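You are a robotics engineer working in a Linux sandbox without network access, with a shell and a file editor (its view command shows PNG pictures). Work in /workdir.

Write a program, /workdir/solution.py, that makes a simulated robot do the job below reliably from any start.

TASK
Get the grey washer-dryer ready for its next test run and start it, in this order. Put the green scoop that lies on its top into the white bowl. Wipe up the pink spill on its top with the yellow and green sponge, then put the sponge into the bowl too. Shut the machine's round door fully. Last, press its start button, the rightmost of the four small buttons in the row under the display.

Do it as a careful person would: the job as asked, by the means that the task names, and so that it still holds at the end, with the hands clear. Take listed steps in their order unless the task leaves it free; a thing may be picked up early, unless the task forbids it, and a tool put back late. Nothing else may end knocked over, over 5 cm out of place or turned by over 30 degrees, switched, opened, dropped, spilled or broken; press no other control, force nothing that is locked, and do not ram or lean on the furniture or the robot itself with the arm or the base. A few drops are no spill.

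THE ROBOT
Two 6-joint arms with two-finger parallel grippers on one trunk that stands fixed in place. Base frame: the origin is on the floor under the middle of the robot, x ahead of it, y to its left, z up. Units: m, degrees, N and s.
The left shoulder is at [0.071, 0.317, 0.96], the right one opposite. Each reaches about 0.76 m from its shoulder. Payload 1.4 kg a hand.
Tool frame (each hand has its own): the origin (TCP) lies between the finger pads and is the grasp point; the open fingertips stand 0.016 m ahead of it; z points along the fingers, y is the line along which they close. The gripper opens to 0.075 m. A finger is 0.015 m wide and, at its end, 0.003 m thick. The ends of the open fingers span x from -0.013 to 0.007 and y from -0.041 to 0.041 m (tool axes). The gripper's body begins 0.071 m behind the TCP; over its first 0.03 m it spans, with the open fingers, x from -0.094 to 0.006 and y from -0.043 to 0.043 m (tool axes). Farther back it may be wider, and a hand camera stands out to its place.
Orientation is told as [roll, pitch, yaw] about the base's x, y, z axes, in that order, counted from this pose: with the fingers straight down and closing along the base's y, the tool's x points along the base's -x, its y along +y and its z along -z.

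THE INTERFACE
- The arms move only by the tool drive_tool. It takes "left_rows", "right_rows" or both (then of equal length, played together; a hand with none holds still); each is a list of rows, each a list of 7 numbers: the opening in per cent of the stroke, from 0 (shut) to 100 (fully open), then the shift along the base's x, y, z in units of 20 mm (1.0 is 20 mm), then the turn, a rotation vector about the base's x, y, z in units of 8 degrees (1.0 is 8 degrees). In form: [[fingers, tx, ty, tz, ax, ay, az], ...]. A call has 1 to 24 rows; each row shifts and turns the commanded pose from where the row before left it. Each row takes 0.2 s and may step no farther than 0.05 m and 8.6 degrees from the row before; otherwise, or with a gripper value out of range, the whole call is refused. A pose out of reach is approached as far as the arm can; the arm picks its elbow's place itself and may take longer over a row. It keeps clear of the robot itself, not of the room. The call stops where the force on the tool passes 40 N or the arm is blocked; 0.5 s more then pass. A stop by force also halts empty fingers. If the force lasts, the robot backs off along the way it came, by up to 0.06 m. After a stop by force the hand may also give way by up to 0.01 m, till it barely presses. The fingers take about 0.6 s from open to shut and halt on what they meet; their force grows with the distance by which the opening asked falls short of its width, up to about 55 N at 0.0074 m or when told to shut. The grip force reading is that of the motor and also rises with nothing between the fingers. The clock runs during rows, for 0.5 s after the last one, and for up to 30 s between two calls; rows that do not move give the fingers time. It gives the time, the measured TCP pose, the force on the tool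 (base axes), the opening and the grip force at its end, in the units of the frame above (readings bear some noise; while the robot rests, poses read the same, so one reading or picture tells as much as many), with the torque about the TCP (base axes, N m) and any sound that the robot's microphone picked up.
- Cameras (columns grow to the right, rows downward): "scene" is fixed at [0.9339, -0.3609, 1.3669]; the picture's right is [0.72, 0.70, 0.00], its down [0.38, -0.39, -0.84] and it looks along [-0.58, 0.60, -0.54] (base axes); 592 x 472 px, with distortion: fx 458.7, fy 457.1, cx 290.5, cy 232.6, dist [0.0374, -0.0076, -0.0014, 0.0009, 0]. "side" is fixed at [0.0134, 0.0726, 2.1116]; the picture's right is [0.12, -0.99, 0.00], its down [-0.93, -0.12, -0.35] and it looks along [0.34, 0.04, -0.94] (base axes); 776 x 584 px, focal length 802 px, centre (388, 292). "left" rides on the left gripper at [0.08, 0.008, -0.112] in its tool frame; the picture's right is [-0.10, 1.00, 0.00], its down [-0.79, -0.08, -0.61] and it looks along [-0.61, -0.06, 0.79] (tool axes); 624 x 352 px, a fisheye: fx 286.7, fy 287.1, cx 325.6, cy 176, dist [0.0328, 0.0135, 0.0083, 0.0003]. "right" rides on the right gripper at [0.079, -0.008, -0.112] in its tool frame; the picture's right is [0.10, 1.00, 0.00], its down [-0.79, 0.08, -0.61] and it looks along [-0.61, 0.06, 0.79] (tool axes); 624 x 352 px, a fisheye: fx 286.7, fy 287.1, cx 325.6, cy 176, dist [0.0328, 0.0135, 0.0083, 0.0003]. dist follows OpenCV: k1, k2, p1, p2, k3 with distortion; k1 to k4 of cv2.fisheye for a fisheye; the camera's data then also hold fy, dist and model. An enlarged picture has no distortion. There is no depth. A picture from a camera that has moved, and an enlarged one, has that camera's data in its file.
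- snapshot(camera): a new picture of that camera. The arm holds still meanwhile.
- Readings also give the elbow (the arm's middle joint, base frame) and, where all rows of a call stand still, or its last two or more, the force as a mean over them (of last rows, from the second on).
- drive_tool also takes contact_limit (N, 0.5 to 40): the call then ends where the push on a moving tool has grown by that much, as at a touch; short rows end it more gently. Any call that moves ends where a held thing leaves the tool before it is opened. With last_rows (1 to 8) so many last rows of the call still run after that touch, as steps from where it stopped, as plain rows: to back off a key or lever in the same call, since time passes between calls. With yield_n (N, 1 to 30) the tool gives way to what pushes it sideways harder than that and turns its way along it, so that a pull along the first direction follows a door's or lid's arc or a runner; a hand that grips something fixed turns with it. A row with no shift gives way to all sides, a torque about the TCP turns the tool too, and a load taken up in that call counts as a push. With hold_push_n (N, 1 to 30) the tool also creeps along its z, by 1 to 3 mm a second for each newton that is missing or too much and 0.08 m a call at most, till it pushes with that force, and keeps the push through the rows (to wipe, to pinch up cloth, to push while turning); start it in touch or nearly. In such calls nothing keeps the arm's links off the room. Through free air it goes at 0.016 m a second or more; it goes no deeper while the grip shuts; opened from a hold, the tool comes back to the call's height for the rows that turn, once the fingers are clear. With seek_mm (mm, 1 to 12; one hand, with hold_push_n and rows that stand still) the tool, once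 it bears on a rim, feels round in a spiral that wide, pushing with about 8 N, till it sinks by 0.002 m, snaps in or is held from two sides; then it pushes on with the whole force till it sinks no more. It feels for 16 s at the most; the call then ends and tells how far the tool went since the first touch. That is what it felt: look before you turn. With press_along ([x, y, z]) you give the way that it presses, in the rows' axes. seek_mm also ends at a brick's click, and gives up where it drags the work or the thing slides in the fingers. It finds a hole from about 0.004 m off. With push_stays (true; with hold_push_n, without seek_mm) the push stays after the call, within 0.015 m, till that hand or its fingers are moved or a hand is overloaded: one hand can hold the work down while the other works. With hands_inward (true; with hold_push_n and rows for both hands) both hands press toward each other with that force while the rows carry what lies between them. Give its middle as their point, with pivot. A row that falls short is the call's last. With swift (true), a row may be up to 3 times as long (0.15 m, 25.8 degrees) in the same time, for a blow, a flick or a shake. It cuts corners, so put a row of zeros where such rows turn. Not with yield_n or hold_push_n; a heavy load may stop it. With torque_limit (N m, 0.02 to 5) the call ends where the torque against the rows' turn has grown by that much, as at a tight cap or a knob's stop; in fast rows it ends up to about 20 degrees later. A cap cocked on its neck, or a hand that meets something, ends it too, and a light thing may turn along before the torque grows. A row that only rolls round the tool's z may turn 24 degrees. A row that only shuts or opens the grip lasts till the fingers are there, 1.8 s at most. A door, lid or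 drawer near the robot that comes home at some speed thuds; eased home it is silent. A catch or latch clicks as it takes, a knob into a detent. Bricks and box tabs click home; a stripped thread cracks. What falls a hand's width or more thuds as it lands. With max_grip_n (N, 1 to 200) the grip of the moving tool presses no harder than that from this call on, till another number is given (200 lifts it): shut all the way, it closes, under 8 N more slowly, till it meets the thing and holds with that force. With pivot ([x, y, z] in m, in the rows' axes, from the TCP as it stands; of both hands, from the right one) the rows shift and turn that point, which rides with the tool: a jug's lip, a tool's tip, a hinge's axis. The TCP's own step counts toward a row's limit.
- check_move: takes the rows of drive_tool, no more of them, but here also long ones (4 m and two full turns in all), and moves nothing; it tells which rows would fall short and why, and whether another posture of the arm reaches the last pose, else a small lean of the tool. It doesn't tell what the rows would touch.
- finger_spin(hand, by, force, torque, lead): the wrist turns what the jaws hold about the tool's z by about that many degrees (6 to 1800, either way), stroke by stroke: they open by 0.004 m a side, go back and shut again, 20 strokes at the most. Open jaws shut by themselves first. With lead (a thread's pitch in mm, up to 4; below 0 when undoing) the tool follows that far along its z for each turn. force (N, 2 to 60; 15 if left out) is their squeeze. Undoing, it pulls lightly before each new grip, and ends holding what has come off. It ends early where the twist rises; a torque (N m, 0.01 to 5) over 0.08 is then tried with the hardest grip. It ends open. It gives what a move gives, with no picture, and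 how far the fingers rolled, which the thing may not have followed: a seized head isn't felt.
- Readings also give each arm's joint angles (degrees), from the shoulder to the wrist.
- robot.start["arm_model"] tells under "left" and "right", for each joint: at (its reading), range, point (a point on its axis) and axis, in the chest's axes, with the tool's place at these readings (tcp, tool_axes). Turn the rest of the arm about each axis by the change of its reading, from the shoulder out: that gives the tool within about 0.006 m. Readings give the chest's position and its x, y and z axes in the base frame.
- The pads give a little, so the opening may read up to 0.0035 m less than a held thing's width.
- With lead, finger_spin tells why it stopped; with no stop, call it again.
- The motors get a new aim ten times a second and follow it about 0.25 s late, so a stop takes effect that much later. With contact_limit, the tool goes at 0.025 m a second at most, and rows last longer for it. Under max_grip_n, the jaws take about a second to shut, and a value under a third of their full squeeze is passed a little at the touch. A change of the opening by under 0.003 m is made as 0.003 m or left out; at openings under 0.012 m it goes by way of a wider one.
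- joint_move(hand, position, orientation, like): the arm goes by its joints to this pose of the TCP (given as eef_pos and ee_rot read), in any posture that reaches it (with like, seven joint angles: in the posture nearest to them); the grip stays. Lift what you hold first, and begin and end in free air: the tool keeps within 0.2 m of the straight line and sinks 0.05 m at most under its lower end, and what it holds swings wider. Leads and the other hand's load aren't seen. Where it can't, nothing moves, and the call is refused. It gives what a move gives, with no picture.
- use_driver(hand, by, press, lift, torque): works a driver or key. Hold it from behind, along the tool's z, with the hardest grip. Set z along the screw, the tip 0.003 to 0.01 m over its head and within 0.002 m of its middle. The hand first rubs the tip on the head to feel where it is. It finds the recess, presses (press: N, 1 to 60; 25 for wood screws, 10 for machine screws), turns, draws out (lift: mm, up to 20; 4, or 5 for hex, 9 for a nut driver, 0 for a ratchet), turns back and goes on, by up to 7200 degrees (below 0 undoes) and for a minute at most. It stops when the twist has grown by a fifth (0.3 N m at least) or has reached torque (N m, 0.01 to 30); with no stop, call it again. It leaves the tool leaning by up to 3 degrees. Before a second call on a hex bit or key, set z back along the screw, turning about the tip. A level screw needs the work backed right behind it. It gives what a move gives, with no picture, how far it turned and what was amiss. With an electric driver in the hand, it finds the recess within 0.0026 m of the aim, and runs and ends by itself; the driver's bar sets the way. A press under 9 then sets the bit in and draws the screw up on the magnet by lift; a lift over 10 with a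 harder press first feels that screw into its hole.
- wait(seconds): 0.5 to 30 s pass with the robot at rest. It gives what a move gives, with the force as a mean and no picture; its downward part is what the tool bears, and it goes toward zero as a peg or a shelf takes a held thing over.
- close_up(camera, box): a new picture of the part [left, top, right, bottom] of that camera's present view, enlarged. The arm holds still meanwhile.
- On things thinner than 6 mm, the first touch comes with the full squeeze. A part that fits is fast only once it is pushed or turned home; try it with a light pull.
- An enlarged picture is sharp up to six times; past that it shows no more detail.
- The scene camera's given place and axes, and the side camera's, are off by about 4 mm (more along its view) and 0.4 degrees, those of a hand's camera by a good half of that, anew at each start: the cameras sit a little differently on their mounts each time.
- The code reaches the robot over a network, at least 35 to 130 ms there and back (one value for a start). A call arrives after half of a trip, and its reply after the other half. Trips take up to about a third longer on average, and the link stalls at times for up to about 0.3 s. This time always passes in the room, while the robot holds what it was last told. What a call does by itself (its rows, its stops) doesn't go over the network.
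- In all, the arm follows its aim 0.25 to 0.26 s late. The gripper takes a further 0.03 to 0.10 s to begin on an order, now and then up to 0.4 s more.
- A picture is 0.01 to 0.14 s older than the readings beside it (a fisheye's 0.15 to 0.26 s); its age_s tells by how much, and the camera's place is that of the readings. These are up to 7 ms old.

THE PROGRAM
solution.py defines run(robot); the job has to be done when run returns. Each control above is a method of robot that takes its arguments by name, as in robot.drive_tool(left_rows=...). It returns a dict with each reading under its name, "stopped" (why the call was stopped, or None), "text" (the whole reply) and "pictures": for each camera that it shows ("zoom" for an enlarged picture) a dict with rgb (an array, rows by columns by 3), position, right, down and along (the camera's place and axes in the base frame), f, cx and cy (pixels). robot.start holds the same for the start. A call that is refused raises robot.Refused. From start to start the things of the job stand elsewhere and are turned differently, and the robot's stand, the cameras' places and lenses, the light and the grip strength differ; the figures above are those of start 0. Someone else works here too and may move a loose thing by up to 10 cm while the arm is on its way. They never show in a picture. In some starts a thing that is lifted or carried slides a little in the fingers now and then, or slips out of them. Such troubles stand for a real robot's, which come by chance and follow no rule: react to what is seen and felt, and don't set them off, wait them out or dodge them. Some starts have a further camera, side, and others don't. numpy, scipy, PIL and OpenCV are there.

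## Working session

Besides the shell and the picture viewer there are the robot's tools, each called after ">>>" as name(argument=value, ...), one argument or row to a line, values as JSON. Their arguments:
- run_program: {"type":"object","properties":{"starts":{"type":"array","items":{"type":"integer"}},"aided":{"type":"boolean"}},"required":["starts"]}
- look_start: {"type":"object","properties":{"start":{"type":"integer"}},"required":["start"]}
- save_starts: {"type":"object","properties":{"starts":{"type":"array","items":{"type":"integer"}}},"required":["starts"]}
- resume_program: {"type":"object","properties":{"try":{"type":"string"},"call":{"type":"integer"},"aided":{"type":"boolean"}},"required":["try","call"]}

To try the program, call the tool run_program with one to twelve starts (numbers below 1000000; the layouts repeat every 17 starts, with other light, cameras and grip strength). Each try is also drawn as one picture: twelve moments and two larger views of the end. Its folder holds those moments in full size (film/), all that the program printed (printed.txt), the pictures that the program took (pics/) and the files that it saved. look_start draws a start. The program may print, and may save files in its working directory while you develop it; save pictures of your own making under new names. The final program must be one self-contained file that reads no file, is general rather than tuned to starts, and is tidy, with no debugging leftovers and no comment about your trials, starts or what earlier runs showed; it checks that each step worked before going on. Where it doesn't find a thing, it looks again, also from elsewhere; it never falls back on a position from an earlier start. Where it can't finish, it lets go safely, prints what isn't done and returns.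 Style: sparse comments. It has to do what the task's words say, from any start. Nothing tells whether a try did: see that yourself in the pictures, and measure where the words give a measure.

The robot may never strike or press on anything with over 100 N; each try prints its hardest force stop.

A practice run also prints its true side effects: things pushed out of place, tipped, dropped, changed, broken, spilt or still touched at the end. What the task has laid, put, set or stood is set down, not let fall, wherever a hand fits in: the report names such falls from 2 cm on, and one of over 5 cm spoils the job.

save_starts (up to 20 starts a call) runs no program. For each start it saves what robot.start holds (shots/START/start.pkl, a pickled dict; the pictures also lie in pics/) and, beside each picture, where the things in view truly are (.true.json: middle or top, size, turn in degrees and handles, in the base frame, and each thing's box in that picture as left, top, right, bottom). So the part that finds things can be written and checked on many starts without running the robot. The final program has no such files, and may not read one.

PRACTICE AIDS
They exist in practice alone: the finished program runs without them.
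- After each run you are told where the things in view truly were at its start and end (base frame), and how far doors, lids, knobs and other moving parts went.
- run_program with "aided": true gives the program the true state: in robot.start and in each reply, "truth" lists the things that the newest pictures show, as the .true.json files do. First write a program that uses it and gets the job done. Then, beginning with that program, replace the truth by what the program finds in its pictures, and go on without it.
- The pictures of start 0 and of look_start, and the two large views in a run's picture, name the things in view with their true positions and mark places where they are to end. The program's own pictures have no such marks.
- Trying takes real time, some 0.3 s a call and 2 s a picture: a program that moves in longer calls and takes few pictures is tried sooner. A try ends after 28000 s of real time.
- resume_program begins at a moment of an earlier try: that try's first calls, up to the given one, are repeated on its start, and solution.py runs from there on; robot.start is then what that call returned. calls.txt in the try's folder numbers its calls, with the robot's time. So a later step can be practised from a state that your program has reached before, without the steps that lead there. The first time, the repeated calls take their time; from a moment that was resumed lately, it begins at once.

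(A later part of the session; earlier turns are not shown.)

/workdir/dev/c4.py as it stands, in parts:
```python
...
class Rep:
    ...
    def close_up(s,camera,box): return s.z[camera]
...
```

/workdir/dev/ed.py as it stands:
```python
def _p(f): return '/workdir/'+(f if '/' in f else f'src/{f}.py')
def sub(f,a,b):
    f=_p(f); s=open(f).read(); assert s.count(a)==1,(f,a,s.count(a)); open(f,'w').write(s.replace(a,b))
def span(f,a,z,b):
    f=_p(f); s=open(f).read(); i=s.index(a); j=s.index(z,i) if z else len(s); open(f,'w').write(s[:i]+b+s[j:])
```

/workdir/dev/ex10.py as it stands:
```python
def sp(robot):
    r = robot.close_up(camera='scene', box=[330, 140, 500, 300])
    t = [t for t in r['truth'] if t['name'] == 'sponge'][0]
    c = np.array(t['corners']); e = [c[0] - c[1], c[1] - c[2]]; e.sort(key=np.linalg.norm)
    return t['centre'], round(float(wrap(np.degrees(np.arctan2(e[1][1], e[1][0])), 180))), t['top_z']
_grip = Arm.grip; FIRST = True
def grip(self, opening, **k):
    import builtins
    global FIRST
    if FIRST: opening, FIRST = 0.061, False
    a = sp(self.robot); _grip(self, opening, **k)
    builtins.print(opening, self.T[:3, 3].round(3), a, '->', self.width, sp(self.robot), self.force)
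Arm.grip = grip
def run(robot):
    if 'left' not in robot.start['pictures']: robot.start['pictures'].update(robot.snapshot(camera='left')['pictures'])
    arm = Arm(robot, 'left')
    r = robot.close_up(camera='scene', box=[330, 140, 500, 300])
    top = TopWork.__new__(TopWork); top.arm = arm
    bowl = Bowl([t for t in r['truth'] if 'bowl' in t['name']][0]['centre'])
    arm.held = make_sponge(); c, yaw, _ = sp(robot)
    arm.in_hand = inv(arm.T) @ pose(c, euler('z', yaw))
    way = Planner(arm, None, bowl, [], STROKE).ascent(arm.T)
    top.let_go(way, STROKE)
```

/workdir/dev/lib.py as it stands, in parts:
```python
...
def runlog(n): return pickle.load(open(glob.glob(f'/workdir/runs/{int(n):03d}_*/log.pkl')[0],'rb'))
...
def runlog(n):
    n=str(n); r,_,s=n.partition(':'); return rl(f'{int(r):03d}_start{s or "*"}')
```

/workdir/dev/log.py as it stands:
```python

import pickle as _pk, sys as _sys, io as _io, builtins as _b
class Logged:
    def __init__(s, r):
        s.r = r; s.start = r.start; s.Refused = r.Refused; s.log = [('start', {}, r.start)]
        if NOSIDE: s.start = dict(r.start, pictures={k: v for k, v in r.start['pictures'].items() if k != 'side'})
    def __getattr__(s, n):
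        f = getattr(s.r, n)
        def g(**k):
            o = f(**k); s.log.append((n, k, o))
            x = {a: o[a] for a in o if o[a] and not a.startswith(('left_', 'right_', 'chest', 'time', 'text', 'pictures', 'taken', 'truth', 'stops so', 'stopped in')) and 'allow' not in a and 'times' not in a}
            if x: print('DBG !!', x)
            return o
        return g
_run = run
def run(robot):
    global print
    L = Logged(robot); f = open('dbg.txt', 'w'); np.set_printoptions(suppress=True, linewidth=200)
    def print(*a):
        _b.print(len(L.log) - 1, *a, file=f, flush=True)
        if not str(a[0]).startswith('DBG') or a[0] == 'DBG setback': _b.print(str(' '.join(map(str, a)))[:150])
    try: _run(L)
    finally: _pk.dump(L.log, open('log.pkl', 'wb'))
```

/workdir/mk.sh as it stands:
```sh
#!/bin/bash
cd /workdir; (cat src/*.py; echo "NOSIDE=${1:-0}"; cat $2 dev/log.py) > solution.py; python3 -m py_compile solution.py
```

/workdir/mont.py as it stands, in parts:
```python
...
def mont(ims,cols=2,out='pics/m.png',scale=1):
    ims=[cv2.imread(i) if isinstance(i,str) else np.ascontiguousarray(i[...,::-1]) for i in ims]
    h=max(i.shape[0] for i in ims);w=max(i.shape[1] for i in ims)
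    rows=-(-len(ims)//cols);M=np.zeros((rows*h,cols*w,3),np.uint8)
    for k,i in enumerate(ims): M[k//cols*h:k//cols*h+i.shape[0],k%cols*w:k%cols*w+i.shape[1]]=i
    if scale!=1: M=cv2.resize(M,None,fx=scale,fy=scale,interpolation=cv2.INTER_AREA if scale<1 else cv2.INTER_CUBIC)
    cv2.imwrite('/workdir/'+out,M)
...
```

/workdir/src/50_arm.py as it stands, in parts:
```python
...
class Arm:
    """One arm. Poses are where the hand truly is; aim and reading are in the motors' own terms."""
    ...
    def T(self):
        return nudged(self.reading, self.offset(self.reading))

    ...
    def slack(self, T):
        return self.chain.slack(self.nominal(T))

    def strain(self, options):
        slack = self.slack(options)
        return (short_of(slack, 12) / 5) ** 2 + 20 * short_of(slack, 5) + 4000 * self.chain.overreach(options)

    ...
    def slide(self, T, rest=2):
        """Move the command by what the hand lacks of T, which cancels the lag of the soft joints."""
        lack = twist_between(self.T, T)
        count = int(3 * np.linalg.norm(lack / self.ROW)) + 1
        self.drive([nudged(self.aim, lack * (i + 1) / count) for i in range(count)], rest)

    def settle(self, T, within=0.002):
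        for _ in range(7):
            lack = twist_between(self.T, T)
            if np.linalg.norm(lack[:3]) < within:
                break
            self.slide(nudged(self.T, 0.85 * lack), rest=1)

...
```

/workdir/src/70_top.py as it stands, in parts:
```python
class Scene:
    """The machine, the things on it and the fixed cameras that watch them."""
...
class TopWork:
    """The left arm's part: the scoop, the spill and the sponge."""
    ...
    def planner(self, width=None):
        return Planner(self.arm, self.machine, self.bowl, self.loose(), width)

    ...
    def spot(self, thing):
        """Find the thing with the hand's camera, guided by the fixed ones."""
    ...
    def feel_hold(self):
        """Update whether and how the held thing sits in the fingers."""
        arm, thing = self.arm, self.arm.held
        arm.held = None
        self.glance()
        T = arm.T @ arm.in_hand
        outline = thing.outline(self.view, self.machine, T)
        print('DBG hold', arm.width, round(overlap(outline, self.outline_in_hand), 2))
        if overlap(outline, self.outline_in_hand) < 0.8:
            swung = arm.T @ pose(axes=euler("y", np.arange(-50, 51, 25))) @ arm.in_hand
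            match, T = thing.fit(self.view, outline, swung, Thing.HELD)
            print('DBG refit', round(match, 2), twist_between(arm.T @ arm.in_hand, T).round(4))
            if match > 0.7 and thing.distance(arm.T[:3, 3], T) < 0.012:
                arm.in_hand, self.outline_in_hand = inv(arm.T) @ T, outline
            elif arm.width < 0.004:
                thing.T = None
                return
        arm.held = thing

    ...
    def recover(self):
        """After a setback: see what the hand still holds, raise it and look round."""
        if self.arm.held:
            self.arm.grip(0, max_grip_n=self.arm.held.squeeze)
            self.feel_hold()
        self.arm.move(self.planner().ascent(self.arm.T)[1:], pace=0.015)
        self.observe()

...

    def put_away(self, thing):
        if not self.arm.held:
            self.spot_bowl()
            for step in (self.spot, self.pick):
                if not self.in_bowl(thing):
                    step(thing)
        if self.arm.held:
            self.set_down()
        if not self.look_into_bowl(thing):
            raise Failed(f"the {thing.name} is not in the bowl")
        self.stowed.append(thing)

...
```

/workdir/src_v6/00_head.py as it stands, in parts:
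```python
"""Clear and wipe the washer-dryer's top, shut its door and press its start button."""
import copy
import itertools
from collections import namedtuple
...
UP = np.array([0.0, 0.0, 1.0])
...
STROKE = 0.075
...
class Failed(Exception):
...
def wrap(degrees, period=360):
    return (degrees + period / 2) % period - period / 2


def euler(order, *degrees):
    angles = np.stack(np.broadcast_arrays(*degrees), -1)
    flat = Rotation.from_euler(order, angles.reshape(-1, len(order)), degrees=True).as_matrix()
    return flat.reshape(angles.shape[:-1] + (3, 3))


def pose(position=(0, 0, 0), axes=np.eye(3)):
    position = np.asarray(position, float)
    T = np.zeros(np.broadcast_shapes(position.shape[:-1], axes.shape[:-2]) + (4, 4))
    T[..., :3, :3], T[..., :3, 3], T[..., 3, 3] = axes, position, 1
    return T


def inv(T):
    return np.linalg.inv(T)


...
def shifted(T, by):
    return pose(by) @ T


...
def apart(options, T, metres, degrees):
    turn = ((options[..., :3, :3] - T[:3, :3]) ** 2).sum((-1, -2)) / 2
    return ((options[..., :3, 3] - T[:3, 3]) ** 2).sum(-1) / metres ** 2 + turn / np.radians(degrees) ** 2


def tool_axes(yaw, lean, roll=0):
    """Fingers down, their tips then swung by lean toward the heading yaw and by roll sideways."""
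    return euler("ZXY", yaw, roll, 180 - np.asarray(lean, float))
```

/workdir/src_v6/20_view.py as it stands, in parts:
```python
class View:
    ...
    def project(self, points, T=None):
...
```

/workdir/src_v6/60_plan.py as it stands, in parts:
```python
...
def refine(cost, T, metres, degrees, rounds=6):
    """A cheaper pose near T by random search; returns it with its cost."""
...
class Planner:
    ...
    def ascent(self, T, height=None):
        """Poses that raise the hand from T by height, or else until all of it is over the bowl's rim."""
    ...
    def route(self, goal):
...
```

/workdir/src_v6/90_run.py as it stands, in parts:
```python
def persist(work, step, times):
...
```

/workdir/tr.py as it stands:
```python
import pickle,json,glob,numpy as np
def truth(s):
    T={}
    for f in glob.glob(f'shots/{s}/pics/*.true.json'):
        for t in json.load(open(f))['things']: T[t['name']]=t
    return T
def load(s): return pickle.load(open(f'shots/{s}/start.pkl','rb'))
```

>>> resume_program(
  try="041_start413",
  call=115,
  aided=true,
)

```text
start 413: the program ran to its end; ended at 209 s after 28 calls; force stops 0; side effects: none; picture: runs/051_start413/film.png
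truly, at the start (base frame, m): powder scoop middle [0.581, 0.51, 0.866], turned -45.0 degrees; weighing bowl middle [0.556, 0.337, 0.902], turned -45.0 degrees; sponge middle [0.322, 0.528, 0.868]; grey washer-dryer door middle [0.267, 0.228, 0.552], turned to 25.0 degrees (shut 0.0, open 135.0); grey washer-dryer start button middle [0.369, 0.249, 0.784], slid to -0.0 (shut 0.0, open 0.002); grey washer-dryer power button middle [0.209, 0.408, 0.817], slid to -0.0 (shut 0.0, open 0.002); grey washer-dryer program dial middle [0.241, 0.363, 0.797], turned to 45.0 degrees (shut 0.0, open 315.0); grey washer-dryer delay button middle [0.297, 0.321, 0.784], slid to -0.0 (shut 0.0, open 0.002); grey washer-dryer rinse plus button middle [0.321, 0.297, 0.784], slid to -0.0 (shut 0.0, open 0.002); masking tape strip middle [0.33, 0.289, 0.831], turned -45.0 degrees; grey washer-dryer prewash button middle [0.345, 0.273, 0.784], slid to -0.0 (shut 0.0, open 0.002)
truly, at the end (base frame, m): powder scoop middle [0.548, 0.341, 0.864], turned 0.0 degrees; weighing bowl middle [0.556, 0.337, 0.902], turned -45.0 degrees; sponge middle [0.569, 0.339, 0.888]; grey washer-dryer door middle [0.267, 0.228, 0.552], turned to 25.0 degrees (shut 0.0, open 135.0); grey washer-dryer start button middle [0.369, 0.249, 0.784], slid to -0.0 (shut 0.0, open 0.002); grey washer-dryer drum light button middle [0.456, 0.162, 0.814], slid to -0.0 (shut 0.0, open 0.002); masking tape strip middle [0.33, 0.289, 0.831], turned -45.0 degrees; grey washer-dryer spin dial middle [0.416, 0.192, 0.796], turned to 30.0 degrees (shut -90.0, open 90.0); grey washer-dryer prewash button middle [0.345, 0.273, 0.784], slid to -0.0 (shut 0.0, open 0.002); grey washer-dryer rinse plus button middle [0.321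, 0.297, 0.784], slid to -0.0 (shut 0.0, open 0.002); grey washer-dryer delay button middle [0.297, 0.321, 0.784], slid to -0.0 (shut 0.0, open 0.002); grey washer-dryer program dial middle [0.241, 0.363, 0.797], turned to 45.0 degrees (shut 0.0, open 315.0)
truly, parts that move: grey washer-dryer door turns from 0 (shut) to 135 (open) degrees: 25 at the start, 25 to 25 on the way, 25 at the end; grey washer-dryer start button slides from 0 (shut) to 2 (open) mm: -0 at the start, -0 to -0 on the way, -0 at the end; grey washer-dryer power button slides from 0 (shut) to 2 (open) mm: -0 at the start, -0 to -0 on the way, -0 at the end; grey washer-dryer program dial turns from 0 (shut) to 315 (open) degrees: 45 at the start, 45 to 45 on the way, 45 at the end; grey washer-dryer delay button slides from 0 (shut) to 2 (open) mm: -0 at the start, -0 to -0 on the way, -0 at the end; grey washer-dryer rinse plus button slides from 0 (shut) to 2 (open) mm: -0 at the start, -0 to -0 on the way, -0 at the end; grey washer-dryer prewash button slides from 0 (shut) to 2 (open) mm: -0 at the start, -0 to -0 on the way, -0 at the end; grey washer-dryer drum light button slides from 0 (shut) to 2 (open) mm: -0 at the start, -0 to -0 on the way, -0 at the end
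0.061 [0.563 0.337 0.898] ([0.565, 0.337, 0.898], 18, 0.918) -> 0.0609 ([0.563, 0.338, 0.894], 16, 0.922) [1.4 0.2 1.4]
0 [0.568 0.338 0.938] ([0.566, 0.338, 0.931], 16, 0.955) -> 0.0575 ([0.567, 0.338, 0.932], 16, 0.956) [4.5 0.  0. ]
0.075 [0.558 0.337 0.907] ([0.557, 0.337, 0.901], 16, 0.927) -> 0.075 ([0.566, 0.336, 0.891], 16, 0.922) [-3.7 -1.1  0.5]
0 [0.567 0.338 0.941] ([0.574, 0.332, 0.901], 16, 0.933) -> 0.0 ([0.569, 0.339, 0.888], 2, 0.918) [ 3.  -0.4 -0.3]
0.075 [0.567 0.338 0.941] ([0.569, 0.339, 0.888], 2, 0.918) -> 0.0745 ([0.569, 0.339, 0.888], 2, 0.918) [3.6 0.5 0.3]
```

```bash
cd /workdir && python3 - <<'E'
import cv2,numpy as np,glob
a=sorted(glob.glob('runs/051_start413/pics/*_zoom.png')); b=sorted(glob.glob('runs/050_start426/pics/*_zoom.png'));c=sorted(glob.glob('runs/047_start426/pics/*_zoom.png'))
print(len(a),len(b),len(c),cv2.imread(a[0]).shape)
sel=[a[2],a[7],a[8],a[9],b[3],b[4],b[5],c[8]]
ims=[cv2.resize(cv2.imread(f),(480,450)) for f in sel]
cv2.imwrite('dev/m413.png',np.vstack([np.hstack(ims[:4]),np.hstack(ims[4:])]))
E
```

```text
12 8 10 (476, 592, 3)
```

View /workdir/dev/m413.png

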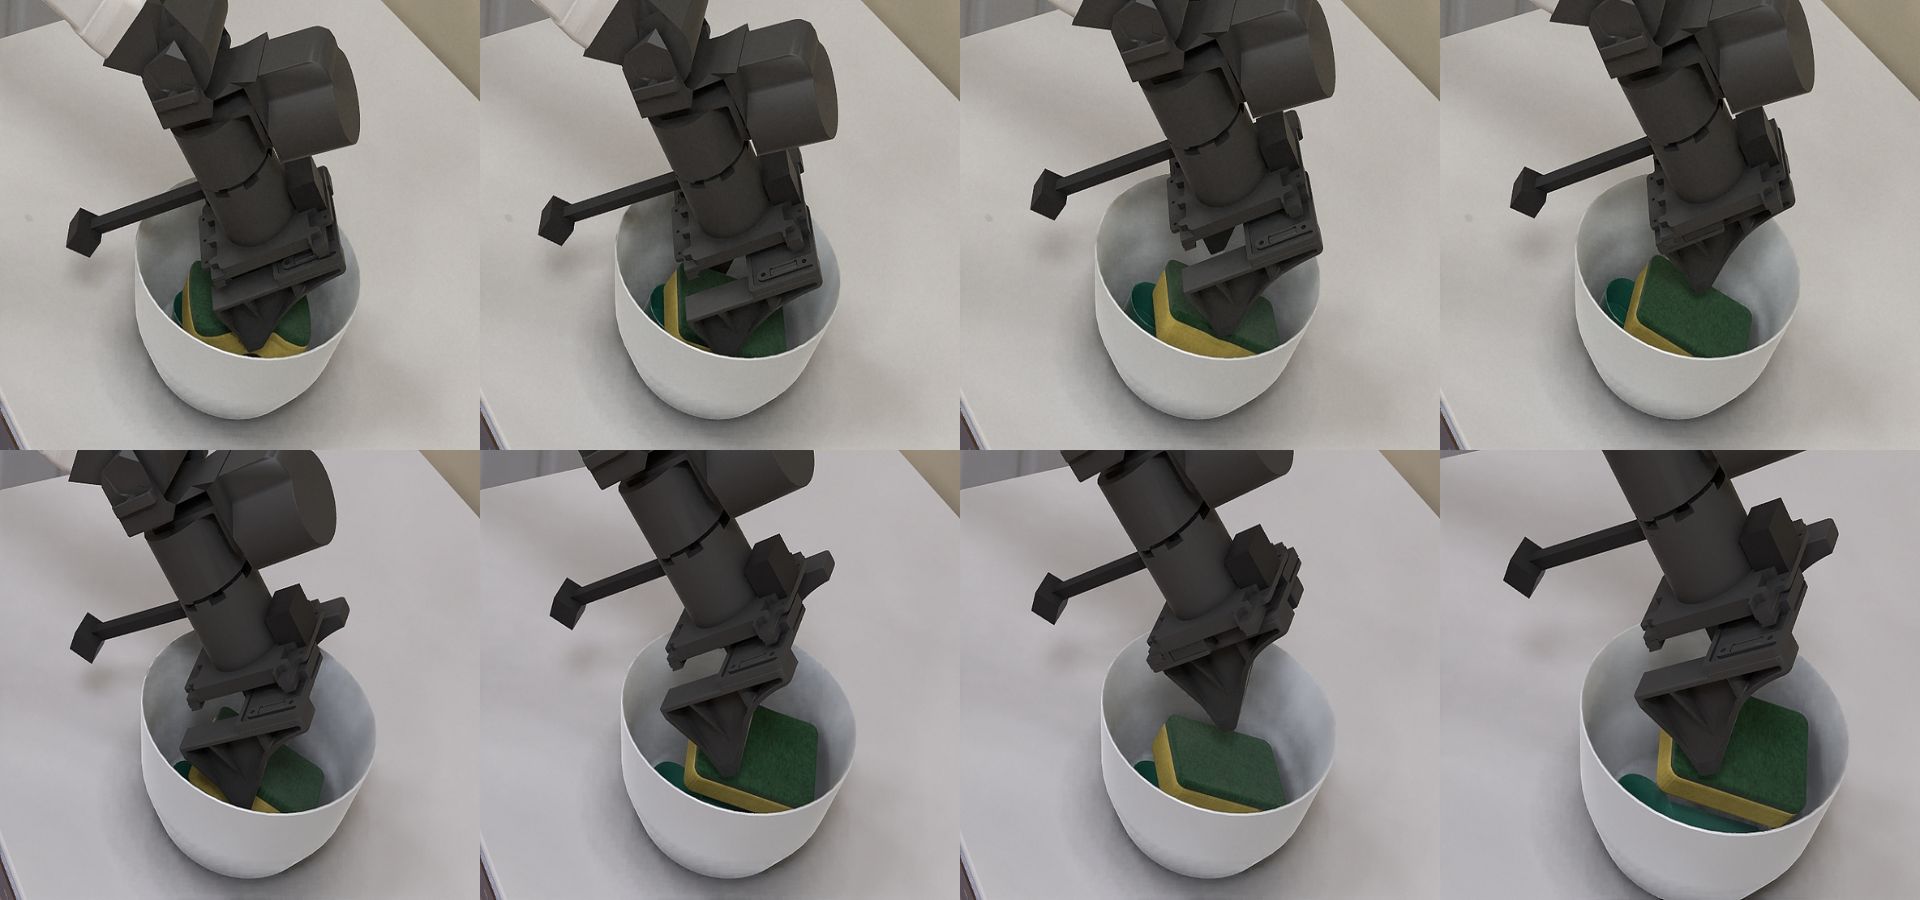

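```bash
cd /workdir && cat > dev/ex11.py <<'E'
import builtins
NOTE = []; WATCH = [False]; TOP = []
def sp(robot):
    top = TOP[0]; px = top.scene.fixed['scene'].project(top.bowl.foot + [0, 0, 0.07])
    r = robot.close_up(camera='scene', box=[int(x) for x in np.clip(np.r_[px - 70, px + 70], 0, [592, 472] * 2)])
    t = [t for t in r['truth'] if t['name'] == 'sponge']
    if not t: return np.full(3, np.nan), 0
    c = np.array(t[0]['corners']); e = [c[0] - c[1], c[1] - c[2]]; e.sort(key=np.linalg.norm)
    return np.array(t[0]['centre']), float(wrap(np.degrees(np.arctan2(e[1][1], e[1][0])), 180))
_grip, _let_go, _move = Arm.grip, TopWork.let_go, Arm.move
def z(arm): return '%.0f' % (1000 * sp(arm.robot)[0][2] - 852)
def grip(self, opening, **k):
    if WATCH[0] and opening == 0: NOTE.append('up:' + z(self))
    _grip(self, opening, **k)
    if WATCH[0]: NOTE.append('open:' + z(self) if opening else 'w%.0f' % (1000 * self.width))
def move(self, poses, **k):
    if WATCH[0] and len(poses) > 3:
        _move(self, poses[:2], rest=0, **k); NOTE.append('mid:' + z(self)); _move(self, poses[2:], **k); NOTE.append('top:' + z(self))
    else: _move(self, poses, **k)
def let_go(self, way, opening):
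    WATCH[0] = self.arm.held is self.sponge
    try: _let_go(self, way, opening)
    finally:
        if WATCH[0]: builtins.print(' '.join(NOTE))
        WATCH[0] = False; NOTE.clear()
Arm.grip, TopWork.let_go, Arm.move = grip, let_go, move
def run(robot):
    top = TopWork(Scene(robot)); TOP.append(top); arm, sponge = top.arm, top.sponge
    persist(top, lambda: top.put_away(top.scoop), 4)
    top.spot(sponge); home = sponge.T
    for cycle in range(CYCLES):
        persist(top, lambda: top.put_away(sponge), 3)
        if cycle == CYCLES - 1: break
        top.stowed.remove(sponge)
        for tries in range(3):
            c, yaw = sp(robot)
            if np.isnan(c[0]): return builtins.print('unseen')
            sponge.T = pose(c + [0, 0, 0.004], euler('z', yaw))
            arm.grip(STROKE); plan = top.planner()
            head = np.degrees(np.arctan2(*(c - arm.chain.base)[1::-1])); yaw = head + wrap(yaw - head, 180)
            goal = pose(c + [0, 0, 0.008], tool_axes(yaw, 30, 0))
            goal = refine(lambda o: apart(o, goal, 0.002, 6) + arm.strain(o), goal, 0.002, 5)[0]
            plan.things = []; way = plan.ascent(goal)
            arm.move(plan.route(way[-1])); arm.move(way[:2:-1], pace=0.015); arm.settle(way[3]); arm.move(way[2::-1], pace=0.01); arm.slide(way[0])
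            arm.grip(0, max_grip_n=11); arm.move(way[1:] + [shifted(way[-1], 0.02 * UP)][:int(arm.slack(shifted(way[-1], 0.02 * UP)) > 2)], pace=0.015)
            if arm.width > 0.012: break
        else: return builtins.print('no regrasp')
        arm.held, arm.in_hand = sponge, inv(goal) @ sponge.T
        head = np.degrees(np.arctan2(*(home[:3, 3] - arm.chain.base)[1::-1]))
        drop = pose(home[:3, 3] + [0, 0, 0.035], tool_axes(head + 8 * (cycle % 3 - 1), 25, 0))
        arm.move(top.planner().route(drop)); arm.grip(STROKE); arm.held = sponge.T = None
        top.recover()
CYCLES = 8
E
./mk.sh 0 dev/ex11.py
```

```text
(no output)
```

>>> run_program(
  starts=[413,426,409,420],
  aided=true,
)

```text
start 413: the program ran to its end; ended at 1030 s after 699 calls; force stops 0; side effects: powder scoop was let fall 3 cm into its place; picture: runs/052_start413/film.png
truly, at the start (base frame, m): powder scoop middle [0.581, 0.51, 0.866], turned -45.0 degrees; weighing bowl middle [0.556, 0.337, 0.902], turned -45.0 degrees; sponge middle [0.322, 0.528, 0.868]; grey washer-dryer door middle [0.267, 0.228, 0.552], turned to 25.0 degrees (shut 0.0, open 135.0); grey washer-dryer start button middle [0.369, 0.249, 0.784], slid to -0.0 (shut 0.0, open 0.002); grey washer-dryer power button middle [0.209, 0.408, 0.817], slid to -0.0 (shut 0.0, open 0.002); grey washer-dryer program dial middle [0.241, 0.363, 0.797], turned to 45.0 degrees (shut 0.0, open 315.0); grey washer-dryer delay button middle [0.297, 0.321, 0.784], slid to -0.0 (shut 0.0, open 0.002); grey washer-dryer rinse plus button middle [0.321, 0.297, 0.784], slid to -0.0 (shut 0.0, open 0.002); masking tape strip middle [0.33, 0.289, 0.831], turned -45.0 degrees; grey washer-dryer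 prewash button middle [0.345, 0.273, 0.784], slid to -0.0 (shut 0.0, open 0.002)
truly, at the end (base frame, m): powder scoop middle [0.29, 0.582, 0.86], turned 21.0 degrees; weighing bowl middle [0.553, 0.345, 0.902], turned -52.0 degrees; sponge middle [0.556, 0.346, 0.889]; grey washer-dryer door middle [0.267, 0.228, 0.552], turned to 25.0 degrees (shut 0.0, open 135.0); grey washer-dryer start button middle [0.369, 0.249, 0.784], slid to -0.0 (shut 0.0, open 0.002); grey washer-dryer drum light button middle [0.456, 0.162, 0.814], slid to -0.0 (shut 0.0, open 0.002); masking tape strip middle [0.33, 0.289, 0.831], turned -45.0 degrees; grey washer-dryer spin dial middle [0.416, 0.192, 0.796], turned to 30.0 degrees (shut -90.0, open 90.0); grey washer-dryer prewash button middle [0.345, 0.273, 0.784], slid to -0.0 (shut 0.0, open 0.002); grey washer-dryer rinse plus button middle [0.321, 0.297, 0.784], slid to -0.0 (shut 0.0, open 0.002); grey washer-dryer delay button middle [0.297, 0.321, 0.784], slid to -0.0 (shut 0.0, open 0.002); grey washer-dryer program dial middle [0.241, 0.363, 0.797], turned to 45.0 degrees (shut 0.0, open 315.0); grey washer-dryer power button middle [0.209, 0.408, 0.817], slid to -0.0 (shut 0.0, open 0.002)
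truly, parts that move: grey washer-dryer door turns from 0 (shut) to 135 (open) degrees: 25 at the start, 25 to 25 on the way, 25 at the end; grey washer-dryer start button slides from 0 (shut) to 2 (open) mm: -0 at the start, -0 to -0 on the way, -0 at the end; grey washer-dryer power button slides from 0 (shut) to 2 (open) mm: -0 at the start, -0 to -0 on the way, -0 at the end; grey washer-dryer program dial turns from 0 (shut) to 315 (open) degrees: 45 at the start, 45 to 45 on the way, 45 at the end; grey washer-dryer delay button slides from 0 (shut) to 2 (open) mm: -0 at the start, -0 to -0 on the way, -0 at the end; grey washer-dryer rinse plus button slides from 0 (shut) to 2 (open) mm: -0 at the start, -0 to -0 on the way, -0 at the end; grey washer-dryer prewash button slides from 0 (shut) to 2 (open) mm: -0 at the start, -0 to -0 on the way, -0 at the end; slim washer power button slides from 0 (shut) to 2 (open) mm: -0 at the start, -0 to -0 on the way, -0 at the end
open:38 up:38 w0 open:38 mid:38 top:38
open:37 up:37 w0 open:37 mid:37 top:37
open:37 up:37 w0 open:37 mid:37 top:37
open:36 up:36 w0 open:36 mid:36 top:36
open:37 up:37 w0 open:37 mid:37 top:37
open:37 up:37 w0 open:37 mid:37 top:37
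open:37 up:37 w0 open:37 mid:37 top:37
open:37 up:37 w16 open:37 up:37 w0 open:37 mid:37 top:37

start 426: the program ran to its end; ended at 955 s after 689 calls; force stops 0; side effects: none; picture: runs/052_start426/film.png
truly, at the start (base frame, m): powder scoop middle [0.687, 0.474, 0.866], turned -45.0 degrees; weighing bowl middle [0.662, 0.301, 0.902], turned -45.0 degrees; sponge middle [0.429, 0.492, 0.868]; grey washer-dryer door middle [0.373, 0.192, 0.552], turned to 25.0 degrees (shut 0.0, open 135.0); grey washer-dryer start button middle [0.475, 0.213, 0.784], slid to -0.0 (shut 0.0, open 0.002); grey washer-dryer power button middle [0.315, 0.373, 0.817], slid to -0.0 (shut 0.0, open 0.002); grey washer-dryer program dial middle [0.347, 0.327, 0.797], turned to 45.0 degrees (shut 0.0, open 315.0); grey washer-dryer delay button middle [0.403, 0.285, 0.784], slid to -0.0 (shut 0.0, open 0.002); slim washer temperature dial middle [-0.113, 0.846, 0.762], turned to 30.0 degrees (shut -90.0, open 90.0); grey washer-dryer rinse plus button middle [0.427, 0.261, 0.784], slid to -0.0 (shut 0.0, open 0.002); masking tape strip middle [0.436, 0.254, 0.831], turned -45.0 degrees
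truly, at the end (base frame, m): powder scoop middle [0.455, 0.448, 0.86], turned 55.0 degrees; weighing bowl middle [0.662, 0.301, 0.902], turned -46.0 degrees; sponge middle [0.674, 0.302, 0.889]; grey washer-dryer door middle [0.373, 0.192, 0.552], turned to 25.0 degrees (shut 0.0, open 135.0); grey washer-dryer start button middle [0.475, 0.213, 0.784], slid to -0.0 (shut 0.0, open 0.002); grey washer-dryer drum light button middle [0.562, 0.126, 0.814], slid to -0.0 (shut 0.0, open 0.002); masking tape strip middle [0.436, 0.254, 0.831], turned -45.0 degrees; grey washer-dryer spin dial middle [0.522, 0.157, 0.796], turned to 30.0 degrees (shut -90.0, open 90.0); grey washer-dryer prewash button middle [0.451, 0.237, 0.784], slid to -0.0 (shut 0.0, open 0.002); grey washer-dryer rinse plus button middle [0.427, 0.261, 0.784], slid to -0.0 (shut 0.0, open 0.002); grey washer-dryer delay button middle [0.403, 0.285, 0.784], slid to -0.0 (shut 0.0, open 0.002); grey washer-dryer program dial middle [0.347, 0.327, 0.797], turned to 45.0 degrees (shut 0.0, open 315.0); grey washer-dryer power button middle [0.315, 0.373, 0.817], slid to -0.0 (shut 0.0, open 0.002)
truly, parts that move: grey washer-dryer door turns from 0 (shut) to 135 (open) degrees: 25 at the start, 25 to 25 on the way, 25 at the end; grey washer-dryer start button slides from 0 (shut) to 2 (open) mm: -0 at the start, -0 to -0 on the way, -0 at the end; grey washer-dryer power button slides from 0 (shut) to 2 (open) mm: -0 at the start, -0 to -0 on the way, -0 at the end; grey washer-dryer program dial turns from 0 (shut) to 315 (open) degrees: 45 at the start, 45 to 45 on the way, 45 at the end; grey washer-dryer delay button slides from 0 (shut) to 2 (open) mm: -0 at the start, -0 to -0 on the way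, -0 at the end; slim washer temperature dial turns from -90 (shut) to 90 (open) degrees: 30 at the start, 30 to 30 on the way, 30 at the end; grey washer-dryer rinse plus button slides from 0 (shut) to 2 (open) mm: -0 at the start, -0 to -0 on the way, -0 at the end; slim washer power button slides from 0 (shut) to 2 (open) mm: -0 at the start, -0 to -0 on the way, -0 at the end
open:38 up:36 w0 open:36 mid:36 top:36
open:42 up:34 w0 open:34 mid:34 top:34
open:37 up:37 w0 open:37 mid:37 top:37
Trying again: the fingers did not get round the sponge
open:37 up:37 w13 open:37 up:37 w0 open:37 mid:37 top:37
open:37 up:37 w0 open:37 mid:37 top:37
open:37 up:37 w0 open:37 mid:37 top:37
open:37 up:37 w0 open:37 mid:37 top:37
open:37 up:37 w0 open:37 mid:37 top:37

start 409: the program ran to its end; ended at 933 s after 665 calls; force stops 0; side effects: sponge was let fall 2 cm into its place; picture: runs/052_start409/film.png
truly, at the start (base frame, m): powder scoop middle [0.687, 0.474, 0.866], turned -45.0 degrees; weighing bowl middle [0.662, 0.301, 0.902], turned -45.0 degrees; sponge middle [0.429, 0.492, 0.868]; grey washer-dryer door middle [0.373, 0.192, 0.552], turned to 25.0 degrees (shut 0.0, open 135.0); grey washer-dryer start button middle [0.475, 0.213, 0.784], slid to -0.0 (shut 0.0, open 0.002); grey washer-dryer power button middle [0.315, 0.373, 0.817], slid to -0.0 (shut 0.0, open 0.002); grey washer-dryer program dial middle [0.347, 0.327, 0.797], turned to 45.0 degrees (shut 0.0, open 315.0); grey washer-dryer delay button middle [0.403, 0.285, 0.784], slid to -0.0 (shut 0.0, open 0.002); slim washer temperature dial middle [-0.113, 0.846, 0.762], turned to 30.0 degrees (shut -90.0, open 90.0); grey washer-dryer rinse plus button middle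 [0.427, 0.261, 0.784], slid to -0.0 (shut 0.0, open 0.002); masking tape strip middle [0.436, 0.254, 0.831], turned -45.0 degrees
truly, at the end (base frame, m): powder scoop middle [0.396, 0.547, 0.866], turned -14.0 degrees; weighing bowl middle [0.662, 0.301, 0.902], turned -45.0 degrees; sponge middle [0.674, 0.3, 0.889]; grey washer-dryer door middle [0.373, 0.192, 0.552], turned to 25.0 degrees (shut 0.0, open 135.0); grey washer-dryer start button middle [0.475, 0.213, 0.784], slid to -0.0 (shut 0.0, open 0.002); grey washer-dryer drum light button middle [0.562, 0.126, 0.814], slid to -0.0 (shut 0.0, open 0.002); masking tape strip middle [0.436, 0.254, 0.831], turned -45.0 degrees; grey washer-dryer spin dial middle [0.522, 0.157, 0.796], turned to 30.0 degrees (shut -90.0, open 90.0); grey washer-dryer prewash button middle [0.451, 0.237, 0.784], slid to -0.0 (shut 0.0, open 0.002); grey washer-dryer rinse plus button middle [0.427, 0.261, 0.784], slid to -0.0 (shut 0.0, open 0.002); grey washer-dryer delay button middle [0.403, 0.285, 0.784], slid to -0.0 (shut 0.0, open 0.002); grey washer-dryer program dial middle [0.347, 0.327, 0.797], turned to 45.0 degrees (shut 0.0, open 315.0); grey washer-dryer power button middle [0.315, 0.373, 0.817], slid to -0.0 (shut 0.0, open 0.002)
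truly, parts that move: grey washer-dryer door turns from 0 (shut) to 135 (open) degrees: 25 at the start, 25 to 25 on the way, 25 at the end; grey washer-dryer start button slides from 0 (shut) to 2 (open) mm: -0 at the start, -0 to -0 on the way, -0 at the end; grey washer-dryer power button slides from 0 (shut) to 2 (open) mm: -0 at the start, -0 to -0 on the way, -0 at the end; grey washer-dryer program dial turns from 0 (shut) to 315 (open) degrees: 45 at the start, 45 to 45 on the way, 45 at the end; grey washer-dryer delay button slides from 0 (shut) to 2 (open) mm: -0 at the start, -0 to -0 on the way, -0 at the end; slim washer temperature dial turns from -90 (shut) to 90 (open) degrees: 30 at the start, 30 to 30 on the way, 30 at the end; grey washer-dryer rinse plus button slides from 0 (shut) to 2 (open) mm: -0 at the start, -0 to -0 on the way, -0 at the end; grey washer-dryer prewash button slides from 0 (shut) to 2 (open) mm: -0 at the start, -0 to -0 on the way, -0 at the end
open:37 up:37 w0 open:37 mid:37 top:37
open:37 up:37 w0 open:37 mid:37 top:37
open:37 up:37 w0 open:37 mid:37 top:37
open:37 up:37 w0 open:37 mid:37 top:37
open:37 up:37 w0 open:37 mid:37 top:37
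open:37 up:37 w0 open:37 mid:37 top:37
open:37 up:37 w0 open:37 mid:37 top:37
open:37 up:37 w0 open:37 mid:37 top:37

start 420: the program ran to its end; ended at 1087 s after 736 calls; force stops 0; side effects: sponge was dropped, not set down; sponge was let fall 7 cm into its place; picture: runs/052_start420/film.png
truly, at the start (base frame, m): powder scoop middle [0.581, 0.51, 0.866], turned -45.0 degrees; weighing bowl middle [0.556, 0.337, 0.902], turned -45.0 degrees; sponge middle [0.322, 0.528, 0.868]; grey washer-dryer door middle [0.267, 0.228, 0.552], turned to 25.0 degrees (shut 0.0, open 135.0); grey washer-dryer start button middle [0.369, 0.249, 0.784], slid to -0.0 (shut 0.0, open 0.002); grey washer-dryer power button middle [0.209, 0.408, 0.817], slid to -0.0 (shut 0.0, open 0.002); grey washer-dryer program dial middle [0.241, 0.363, 0.797], turned to 45.0 degrees (shut 0.0, open 315.0); grey washer-dryer delay button middle [0.297, 0.321, 0.784], slid to -0.0 (shut 0.0, open 0.002); grey washer-dryer rinse plus button middle [0.321, 0.297, 0.784], slid to -0.0 (shut 0.0, open 0.002); masking tape strip middle [0.33, 0.289, 0.831], turned -45.0 degrees; grey washer-dryer prewash button middle [0.345, 0.273, 0.784], slid to -0.0 (shut 0.0, open 0.002)
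truly, at the end (base frame, m): powder scoop middle [0.4, 0.467, 0.866], turned 99.0 degrees; weighing bowl middle [0.563, 0.342, 0.902], turned -43.0 degrees; sponge middle [0.57, 0.346, 0.889]; grey washer-dryer door middle [0.267, 0.228, 0.552], turned to 25.0 degrees (shut 0.0, open 135.0); grey washer-dryer start button middle [0.369, 0.249, 0.784], slid to -0.0 (shut 0.0, open 0.002); grey washer-dryer drum light button middle [0.456, 0.162, 0.814], slid to -0.0 (shut 0.0, open 0.002); masking tape strip middle [0.33, 0.289, 0.831], turned -45.0 degrees; grey washer-dryer spin dial middle [0.416, 0.192, 0.796], turned to 30.0 degrees (shut -90.0, open 90.0); grey washer-dryer prewash button middle [0.345, 0.273, 0.784], slid to -0.0 (shut 0.0, open 0.002); grey washer-dryer rinse plus button middle [0.321, 0.297, 0.784], slid to -0.0 (shut 0.0, open 0.002); grey washer-dryer delay button middle [0.297, 0.321, 0.784], slid to -0.0 (shut 0.0, open 0.002); grey washer-dryer program dial middle [0.241, 0.363, 0.797], turned to 45.0 degrees (shut 0.0, open 315.0); grey washer-dryer power button middle [0.209, 0.408, 0.817], slid to -0.0 (shut 0.0, open 0.002)
truly, parts that move: grey washer-dryer door turns from 0 (shut) to 135 (open) degrees: 25 at the start, 25 to 25 on the way, 25 at the end; grey washer-dryer start button slides from 0 (shut) to 2 (open) mm: -0 at the start, -0 to -0 on the way, -0 at the end; grey washer-dryer power button slides from 0 (shut) to 2 (open) mm: -0 at the start, -0 to -0 on the way, -0 at the end; grey washer-dryer program dial turns from 0 (shut) to 315 (open) degrees: 45 at the start, 45 to 45 on the way, 45 at the end; grey washer-dryer delay button slides from 0 (shut) to 2 (open) mm: -0 at the start, -0 to -0 on the way, -0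 at the end; grey washer-dryer rinse plus button slides from 0 (shut) to 2 (open) mm: -0 at the start, -0 to -0 on the way, -0 at the end; grey washer-dryer prewash button slides from 0 (shut) to 2 (open) mm: -0 at the start, -0 to -0 on the way, -0 at the end; slim washer power button slides from 0 (shut) to 2 (open) mm: -0 at the start, -0 to -0 on the way, -0 at the end
open:37 up:41
Trying again: stopped in row 6 (left hand): the held thing left the tool; the commanded pose is now the measured one
open:41 up:41 w2 open:39 mid:39 top:39
open:37 up:37 w16 open:37 up:37 w0 open:37 mid:37 top:37
open:37 up:37 w0 open:37 mid:37 top:37
open:37 up:37 w14 open:37 up:37 w0 open:37 mid:37 top:37
open:37 up:37 w15 open:37 up:37 w0 open:37 mid:37 top:37
open:37 up:37 w18 open:37 up:37 w0 open:37 mid:37 top:37
open:37 up:37 w18 open:37 up:37 w0 open:37 mid:37 top:37
```

```bash
cd /workdir && grep -n -E "feel|Trying|hold|refit|placed|!!" runs/052_start420/dbg.txt | head -40 | cut -c1-200; cat > dev/f1.py <<'E'
exec(open('/workdir/dev/lib.py').read())
L=runlog('52:420')
for i,(n,k,o) in enumerate(L):
    if o.get('stopped'):
        for j in range(i-8,i+10):
            n,k,o=L[j]
            if n=='drive_tool': print(j,o['time'],len(k['left_rows']),round(k['left_rows'][0][0]),k.get('max_grip_n'),o['left_eef_pos'],o['left_width'],o['left_finger_force'],o.get('heard'),o['stopped'])
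            else: print(j,n,[t['centre'] for t in o['truth'] if t['name']=='sponge'])
        ims=[cv2.resize(list(L[j][2]['pictures'].values())[0]['rgb'],(460,400)) for j in range(i-8,i+8) if L[j][0]!='drive_tool']
        mont(ims[:8],4,'dev/m413.png')
E
python3 dev/f1.py
```

```text
15:27 DBG hold 0.0154 0.99
16:29 DBG hold 0.0154 0.97
19:34 DBG hold 0.0154 0.99
22:40 DBG hold 0.0154 0.98
25:45 DBG placed [ 0.0009  0.0003 -0.0006 -0.0024  0.0024 -0.0014] [-2.3  0.4  0.8] [0.5519 0.3363 0.8762]
26:49 DBG feel 0.0 0.0355
47:85 DBG hold 0.0412 0.86
48:87 DBG hold 0.0412 0.87
51:93 DBG hold 0.0412 0.87
54:99 DBG hold 0.0412 0.87
57:105 DBG placed [ 0.0068  0.0009  0.0072  0.0023 -0.0384  0.0027] [3.3 1.2 3.4] [0.5687 0.3455 0.8957]
58:111 DBG !! {'stopped': 'stopped in row 6 (left hand): the held thing left the tool; the commanded pose is now the measured one'}
59:111 Trying again: stopped in row 6 (left hand): the held thing left the tool; the commanded pose is now the measured one
61:113 DBG hold 0.0012 0.16
62:113 DBG refit 0.39 [ 0.0234  0.0009 -0.016  -0.5945  0.3103 -0.1249]
86:173 DBG hold 0.0281 0.98
87:175 DBG hold 0.0281 0.97
90:180 DBG hold 0.0281 0.97
93:186 DBG hold 0.0281 0.97
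96:191 DBG placed [-0.0006  0.0008 -0.001  -0.0052  0.0028  0.0022] [3.1 1.3 1.5] [0.5686 0.3488 0.9039]
97:197 DBG feel 0.0018 0.0412
120:255 DBG hold 0.0278 0.98
121:258 DBG hold 0.0278 0.98
124:263 DBG hold 0.0278 0.97
127:269 DBG hold 0.0278 0.97
130:274 DBG placed [-0.0012  0.0024 -0.0042 -0.0014  0.0093  0.0005] [5.8 0.2 0.1] [0.5675 0.351  0.9005]
131:281 DBG feel 0.0156 0.0267
132:288 DBG feel 0.0 0.0463
152:343 DBG hold 0.0268 0.99
153:346 DBG hold 0.0268 0.99
156:351 DBG hold 0.0268 0.98
159:357 DBG hold 0.0268 0.98
162:362 DBG placed [ 0.0011  0.0019 -0.0015 -0.0036  0.0073  0.0007] [4.6 0.4 0.2] [0.5696 0.3501 0.9034]
163:368 DBG feel 0.0 0.041
183:423 DBG hold 0.0268 0.99
184:426 DBG hold 0.0268 0.99
187:431 DBG hold 0.0268 0.98
190:437 DBG hold 0.0268 0.99
193:443 DBG placed [-0.0017 -0.0003 -0.006   0.0006  0.0098 -0.002 ] [ 6.5 -0.1  1.4] [0.5663 0.3486 0.8988]
194:449 DBG feel 0.0143 0.0296
103 145.0 24 0 None [0.5579, 0.3359, 0.9099] 0.0412 6.7 None None
104 146.2 3 0 None [0.5585, 0.336, 0.9041] 0.0413 6.1 None None
105 147.8 5 0 None [0.5627, 0.3367, 0.8961] 0.0413 7.3 None None
106 149.8 6 100 None [0.5596, 0.3366, 0.8949] 0.075 0.0 None None
107 close_up [[0.568, 0.342, 0.889]]
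108 151.6 5 100 None [0.548, 0.3353, 0.9055] 0.075 0.1 None None
109 153.0 4 100 None [0.5546, 0.3354, 0.9231] 0.075 0.1 None None
110 close_up [[0.57, 0.342, 0.893]]
111 159.2 6 0 5 [0.5543, 0.3355, 0.9239] 0.0012 16.2 None stopped in row 6 (left hand): the held thing left the tool; the commanded pose is now the measured one
112 161.1 6 0 11 [0.5542, 0.3356, 0.924] 0.0012 16.8 None None
113 snapshot [[0.573, 0.355, 0.891]]
114 165.2 16 0 None [0.5558, 0.3353, 0.9982] 0.0012 16.3 None None
115 snapshot [[0.574, 0.354, 0.963]]
116 close_up [[0.574, 0.354, 0.963]]
117 close_up [[0.574, 0.354, 0.963]]
118 snapshot [[0.574, 0.354, 0.963]]
119 close_up [[0.574, 0.354, 0.963]]
120 close_up [[0.574, 0.354, 0.963]]
```

View /workdir/dev/m413.png

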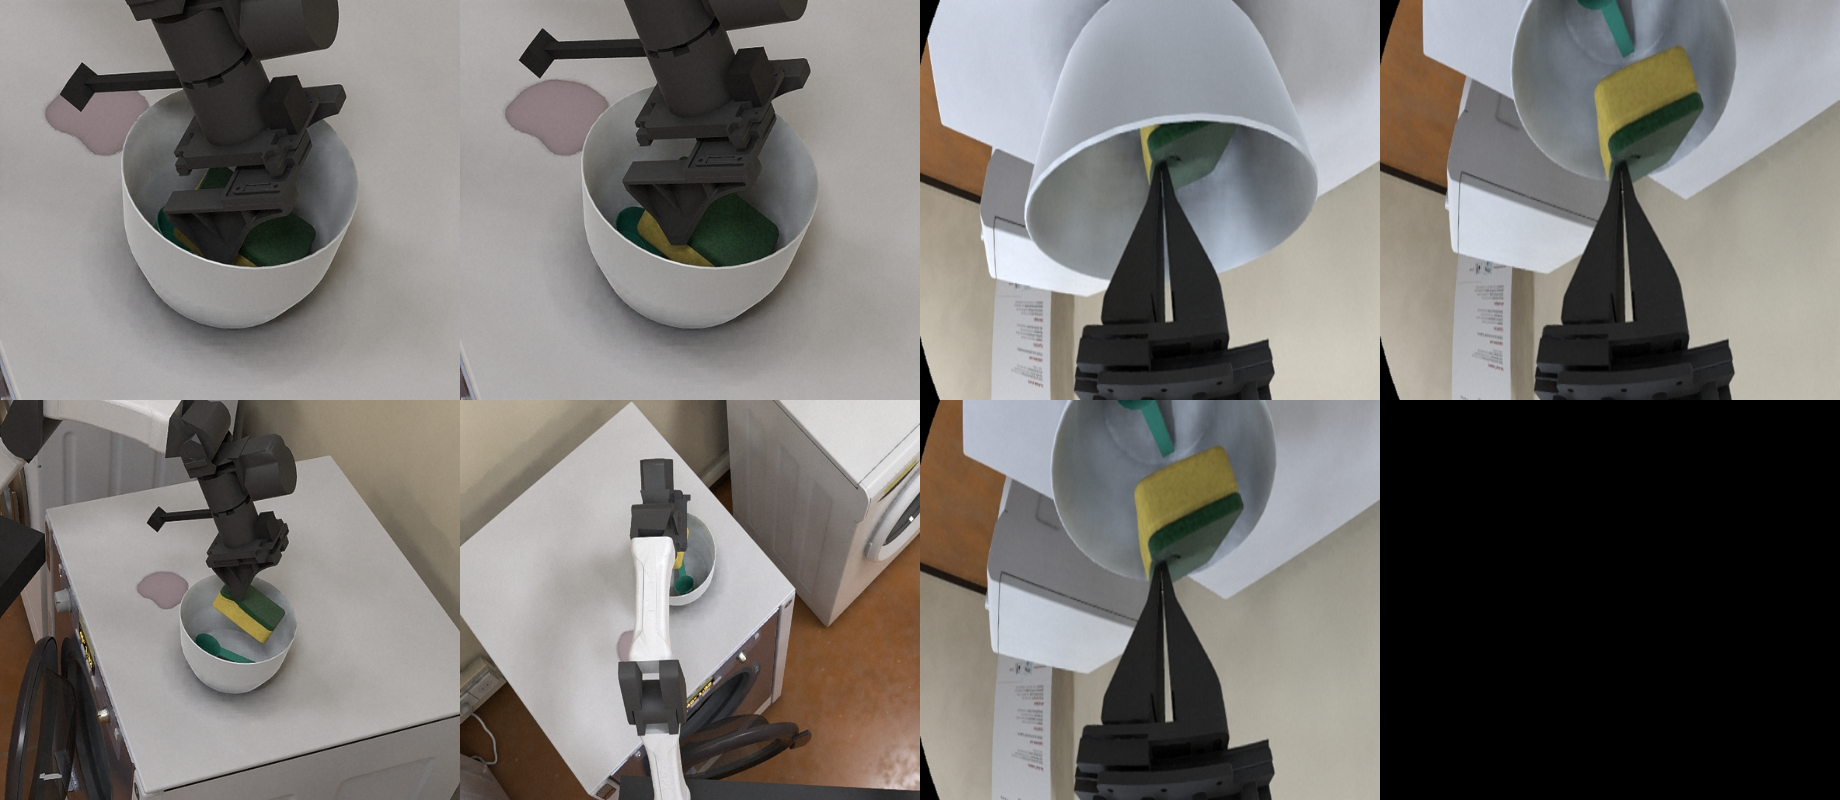

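```bash
cd /workdir/dev && head -30 ../src/00_head.py && python3 - <<'E'
from ed import *
span('70_top','''    def let_go(''','''    def put_away''','''    def let_go(self, way, opening):
        """A thing that tilts may jam between the open fingers; a light nip, low in the bowl, frees or finds it."""
        arm, thing, gripped = self.arm, self.arm.held, self.arm.width
        arm.grip(opening)
        for level in (3, 5):
            arm.settle(way[level], 0.004)
            with contextlib.suppress(Failed):
                arm.grip(gripped, max_grip_n=5)
            print('DBG feel', gripped, arm.width, round(arm.T[2, 3] - way[0][2, 3], 4))
            if arm.width > gripped + 0.01:
                raise Failed(f"the {thing.name} came up with the fingers")
            arm.grip(opening)
        arm.held = thing.T = None
        arm.move(way[6:], pace=0.012)

''')
sub('70_top','''                thing.T = None
                return
''','''                thing.T = None
                return arm.grip(0.03)
''')
sub('00_head','import copy\n','import contextlib\nimport copy\n')
sub('dev/ex11.py',"if WATCH[0] and opening == 0:","if WATCH[0] and k:")
sub('dev/ex11.py',"if opening else 'w%.0f' % (1000 * self.width))","if not k else 'w%+.0f' % (1000 * (self.width - opening)))")
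sub('dev/ex11.py',"""_move(self, poses[:2], rest=0, **k); NOTE.append('mid:' + z(self)); _move(self, poses[2:], **k); NOTE""","""_move(self, poses, **k); NOTE""")
sub('dev/ex11.py',"    WATCH[0] = self.arm.held is self.sponge\n","    WATCH[0] = self.arm.held is self.sponge; NOTE.append('g%.0f' % (1000 * self.arm.width))\n")
sub('dev/ex11.py',"c + [0, 0, 0.008]","c + [0, 0, 0.016]")
sub('dev/ex11.py',"home[:3, 3] + [0, 0, 0.035]","home[:3, 3] + [0, 0, 0.027]")
sub('dev/ex11.py',"""        persist(top, lambda: top.put_away(sponge), 3)
""","""        if cycle: top.stowed.clear(); persist(top, lambda: top.put_away(top.scoop), 4)
        persist(top, lambda: top.put_away(sponge), 3)
""")
sub('dev/ex11.py',"arm.grip(0, max_grip_n=11);","arm.grip(0, max_grip_n=7);")
sub('dev/ex10.py',"    top.let_go(way, STROKE)","    try: top.let_go(way, STROKE)\n    except Failed as e: print(e)")
E
cd .. && ./mk.sh 0 dev/ex10.py
```

```text
"""Clear and wipe the washer-dryer's top, shut its door and press its start button."""
import copy
import itertools
from collections import namedtuple

import cv2
import numpy as np
from scipy import ndimage
from scipy.optimize import least_squares
from scipy.spatial.transform import Rotation

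UP = np.array([0.0, 0.0, 1.0])
FINGERTIP = np.array([-0.006, 0.0, 0.0165])
STROKE = 0.075
TOP_Z = 0.852
TOP_SIZE = 0.596


class Failed(Exception):
    pass


def unit(v):
    return v / np.linalg.norm(v, axis=-1, keepdims=True)


def wrap(degrees, period=360):
    return (degrees + period / 2) % period - period / 2
```

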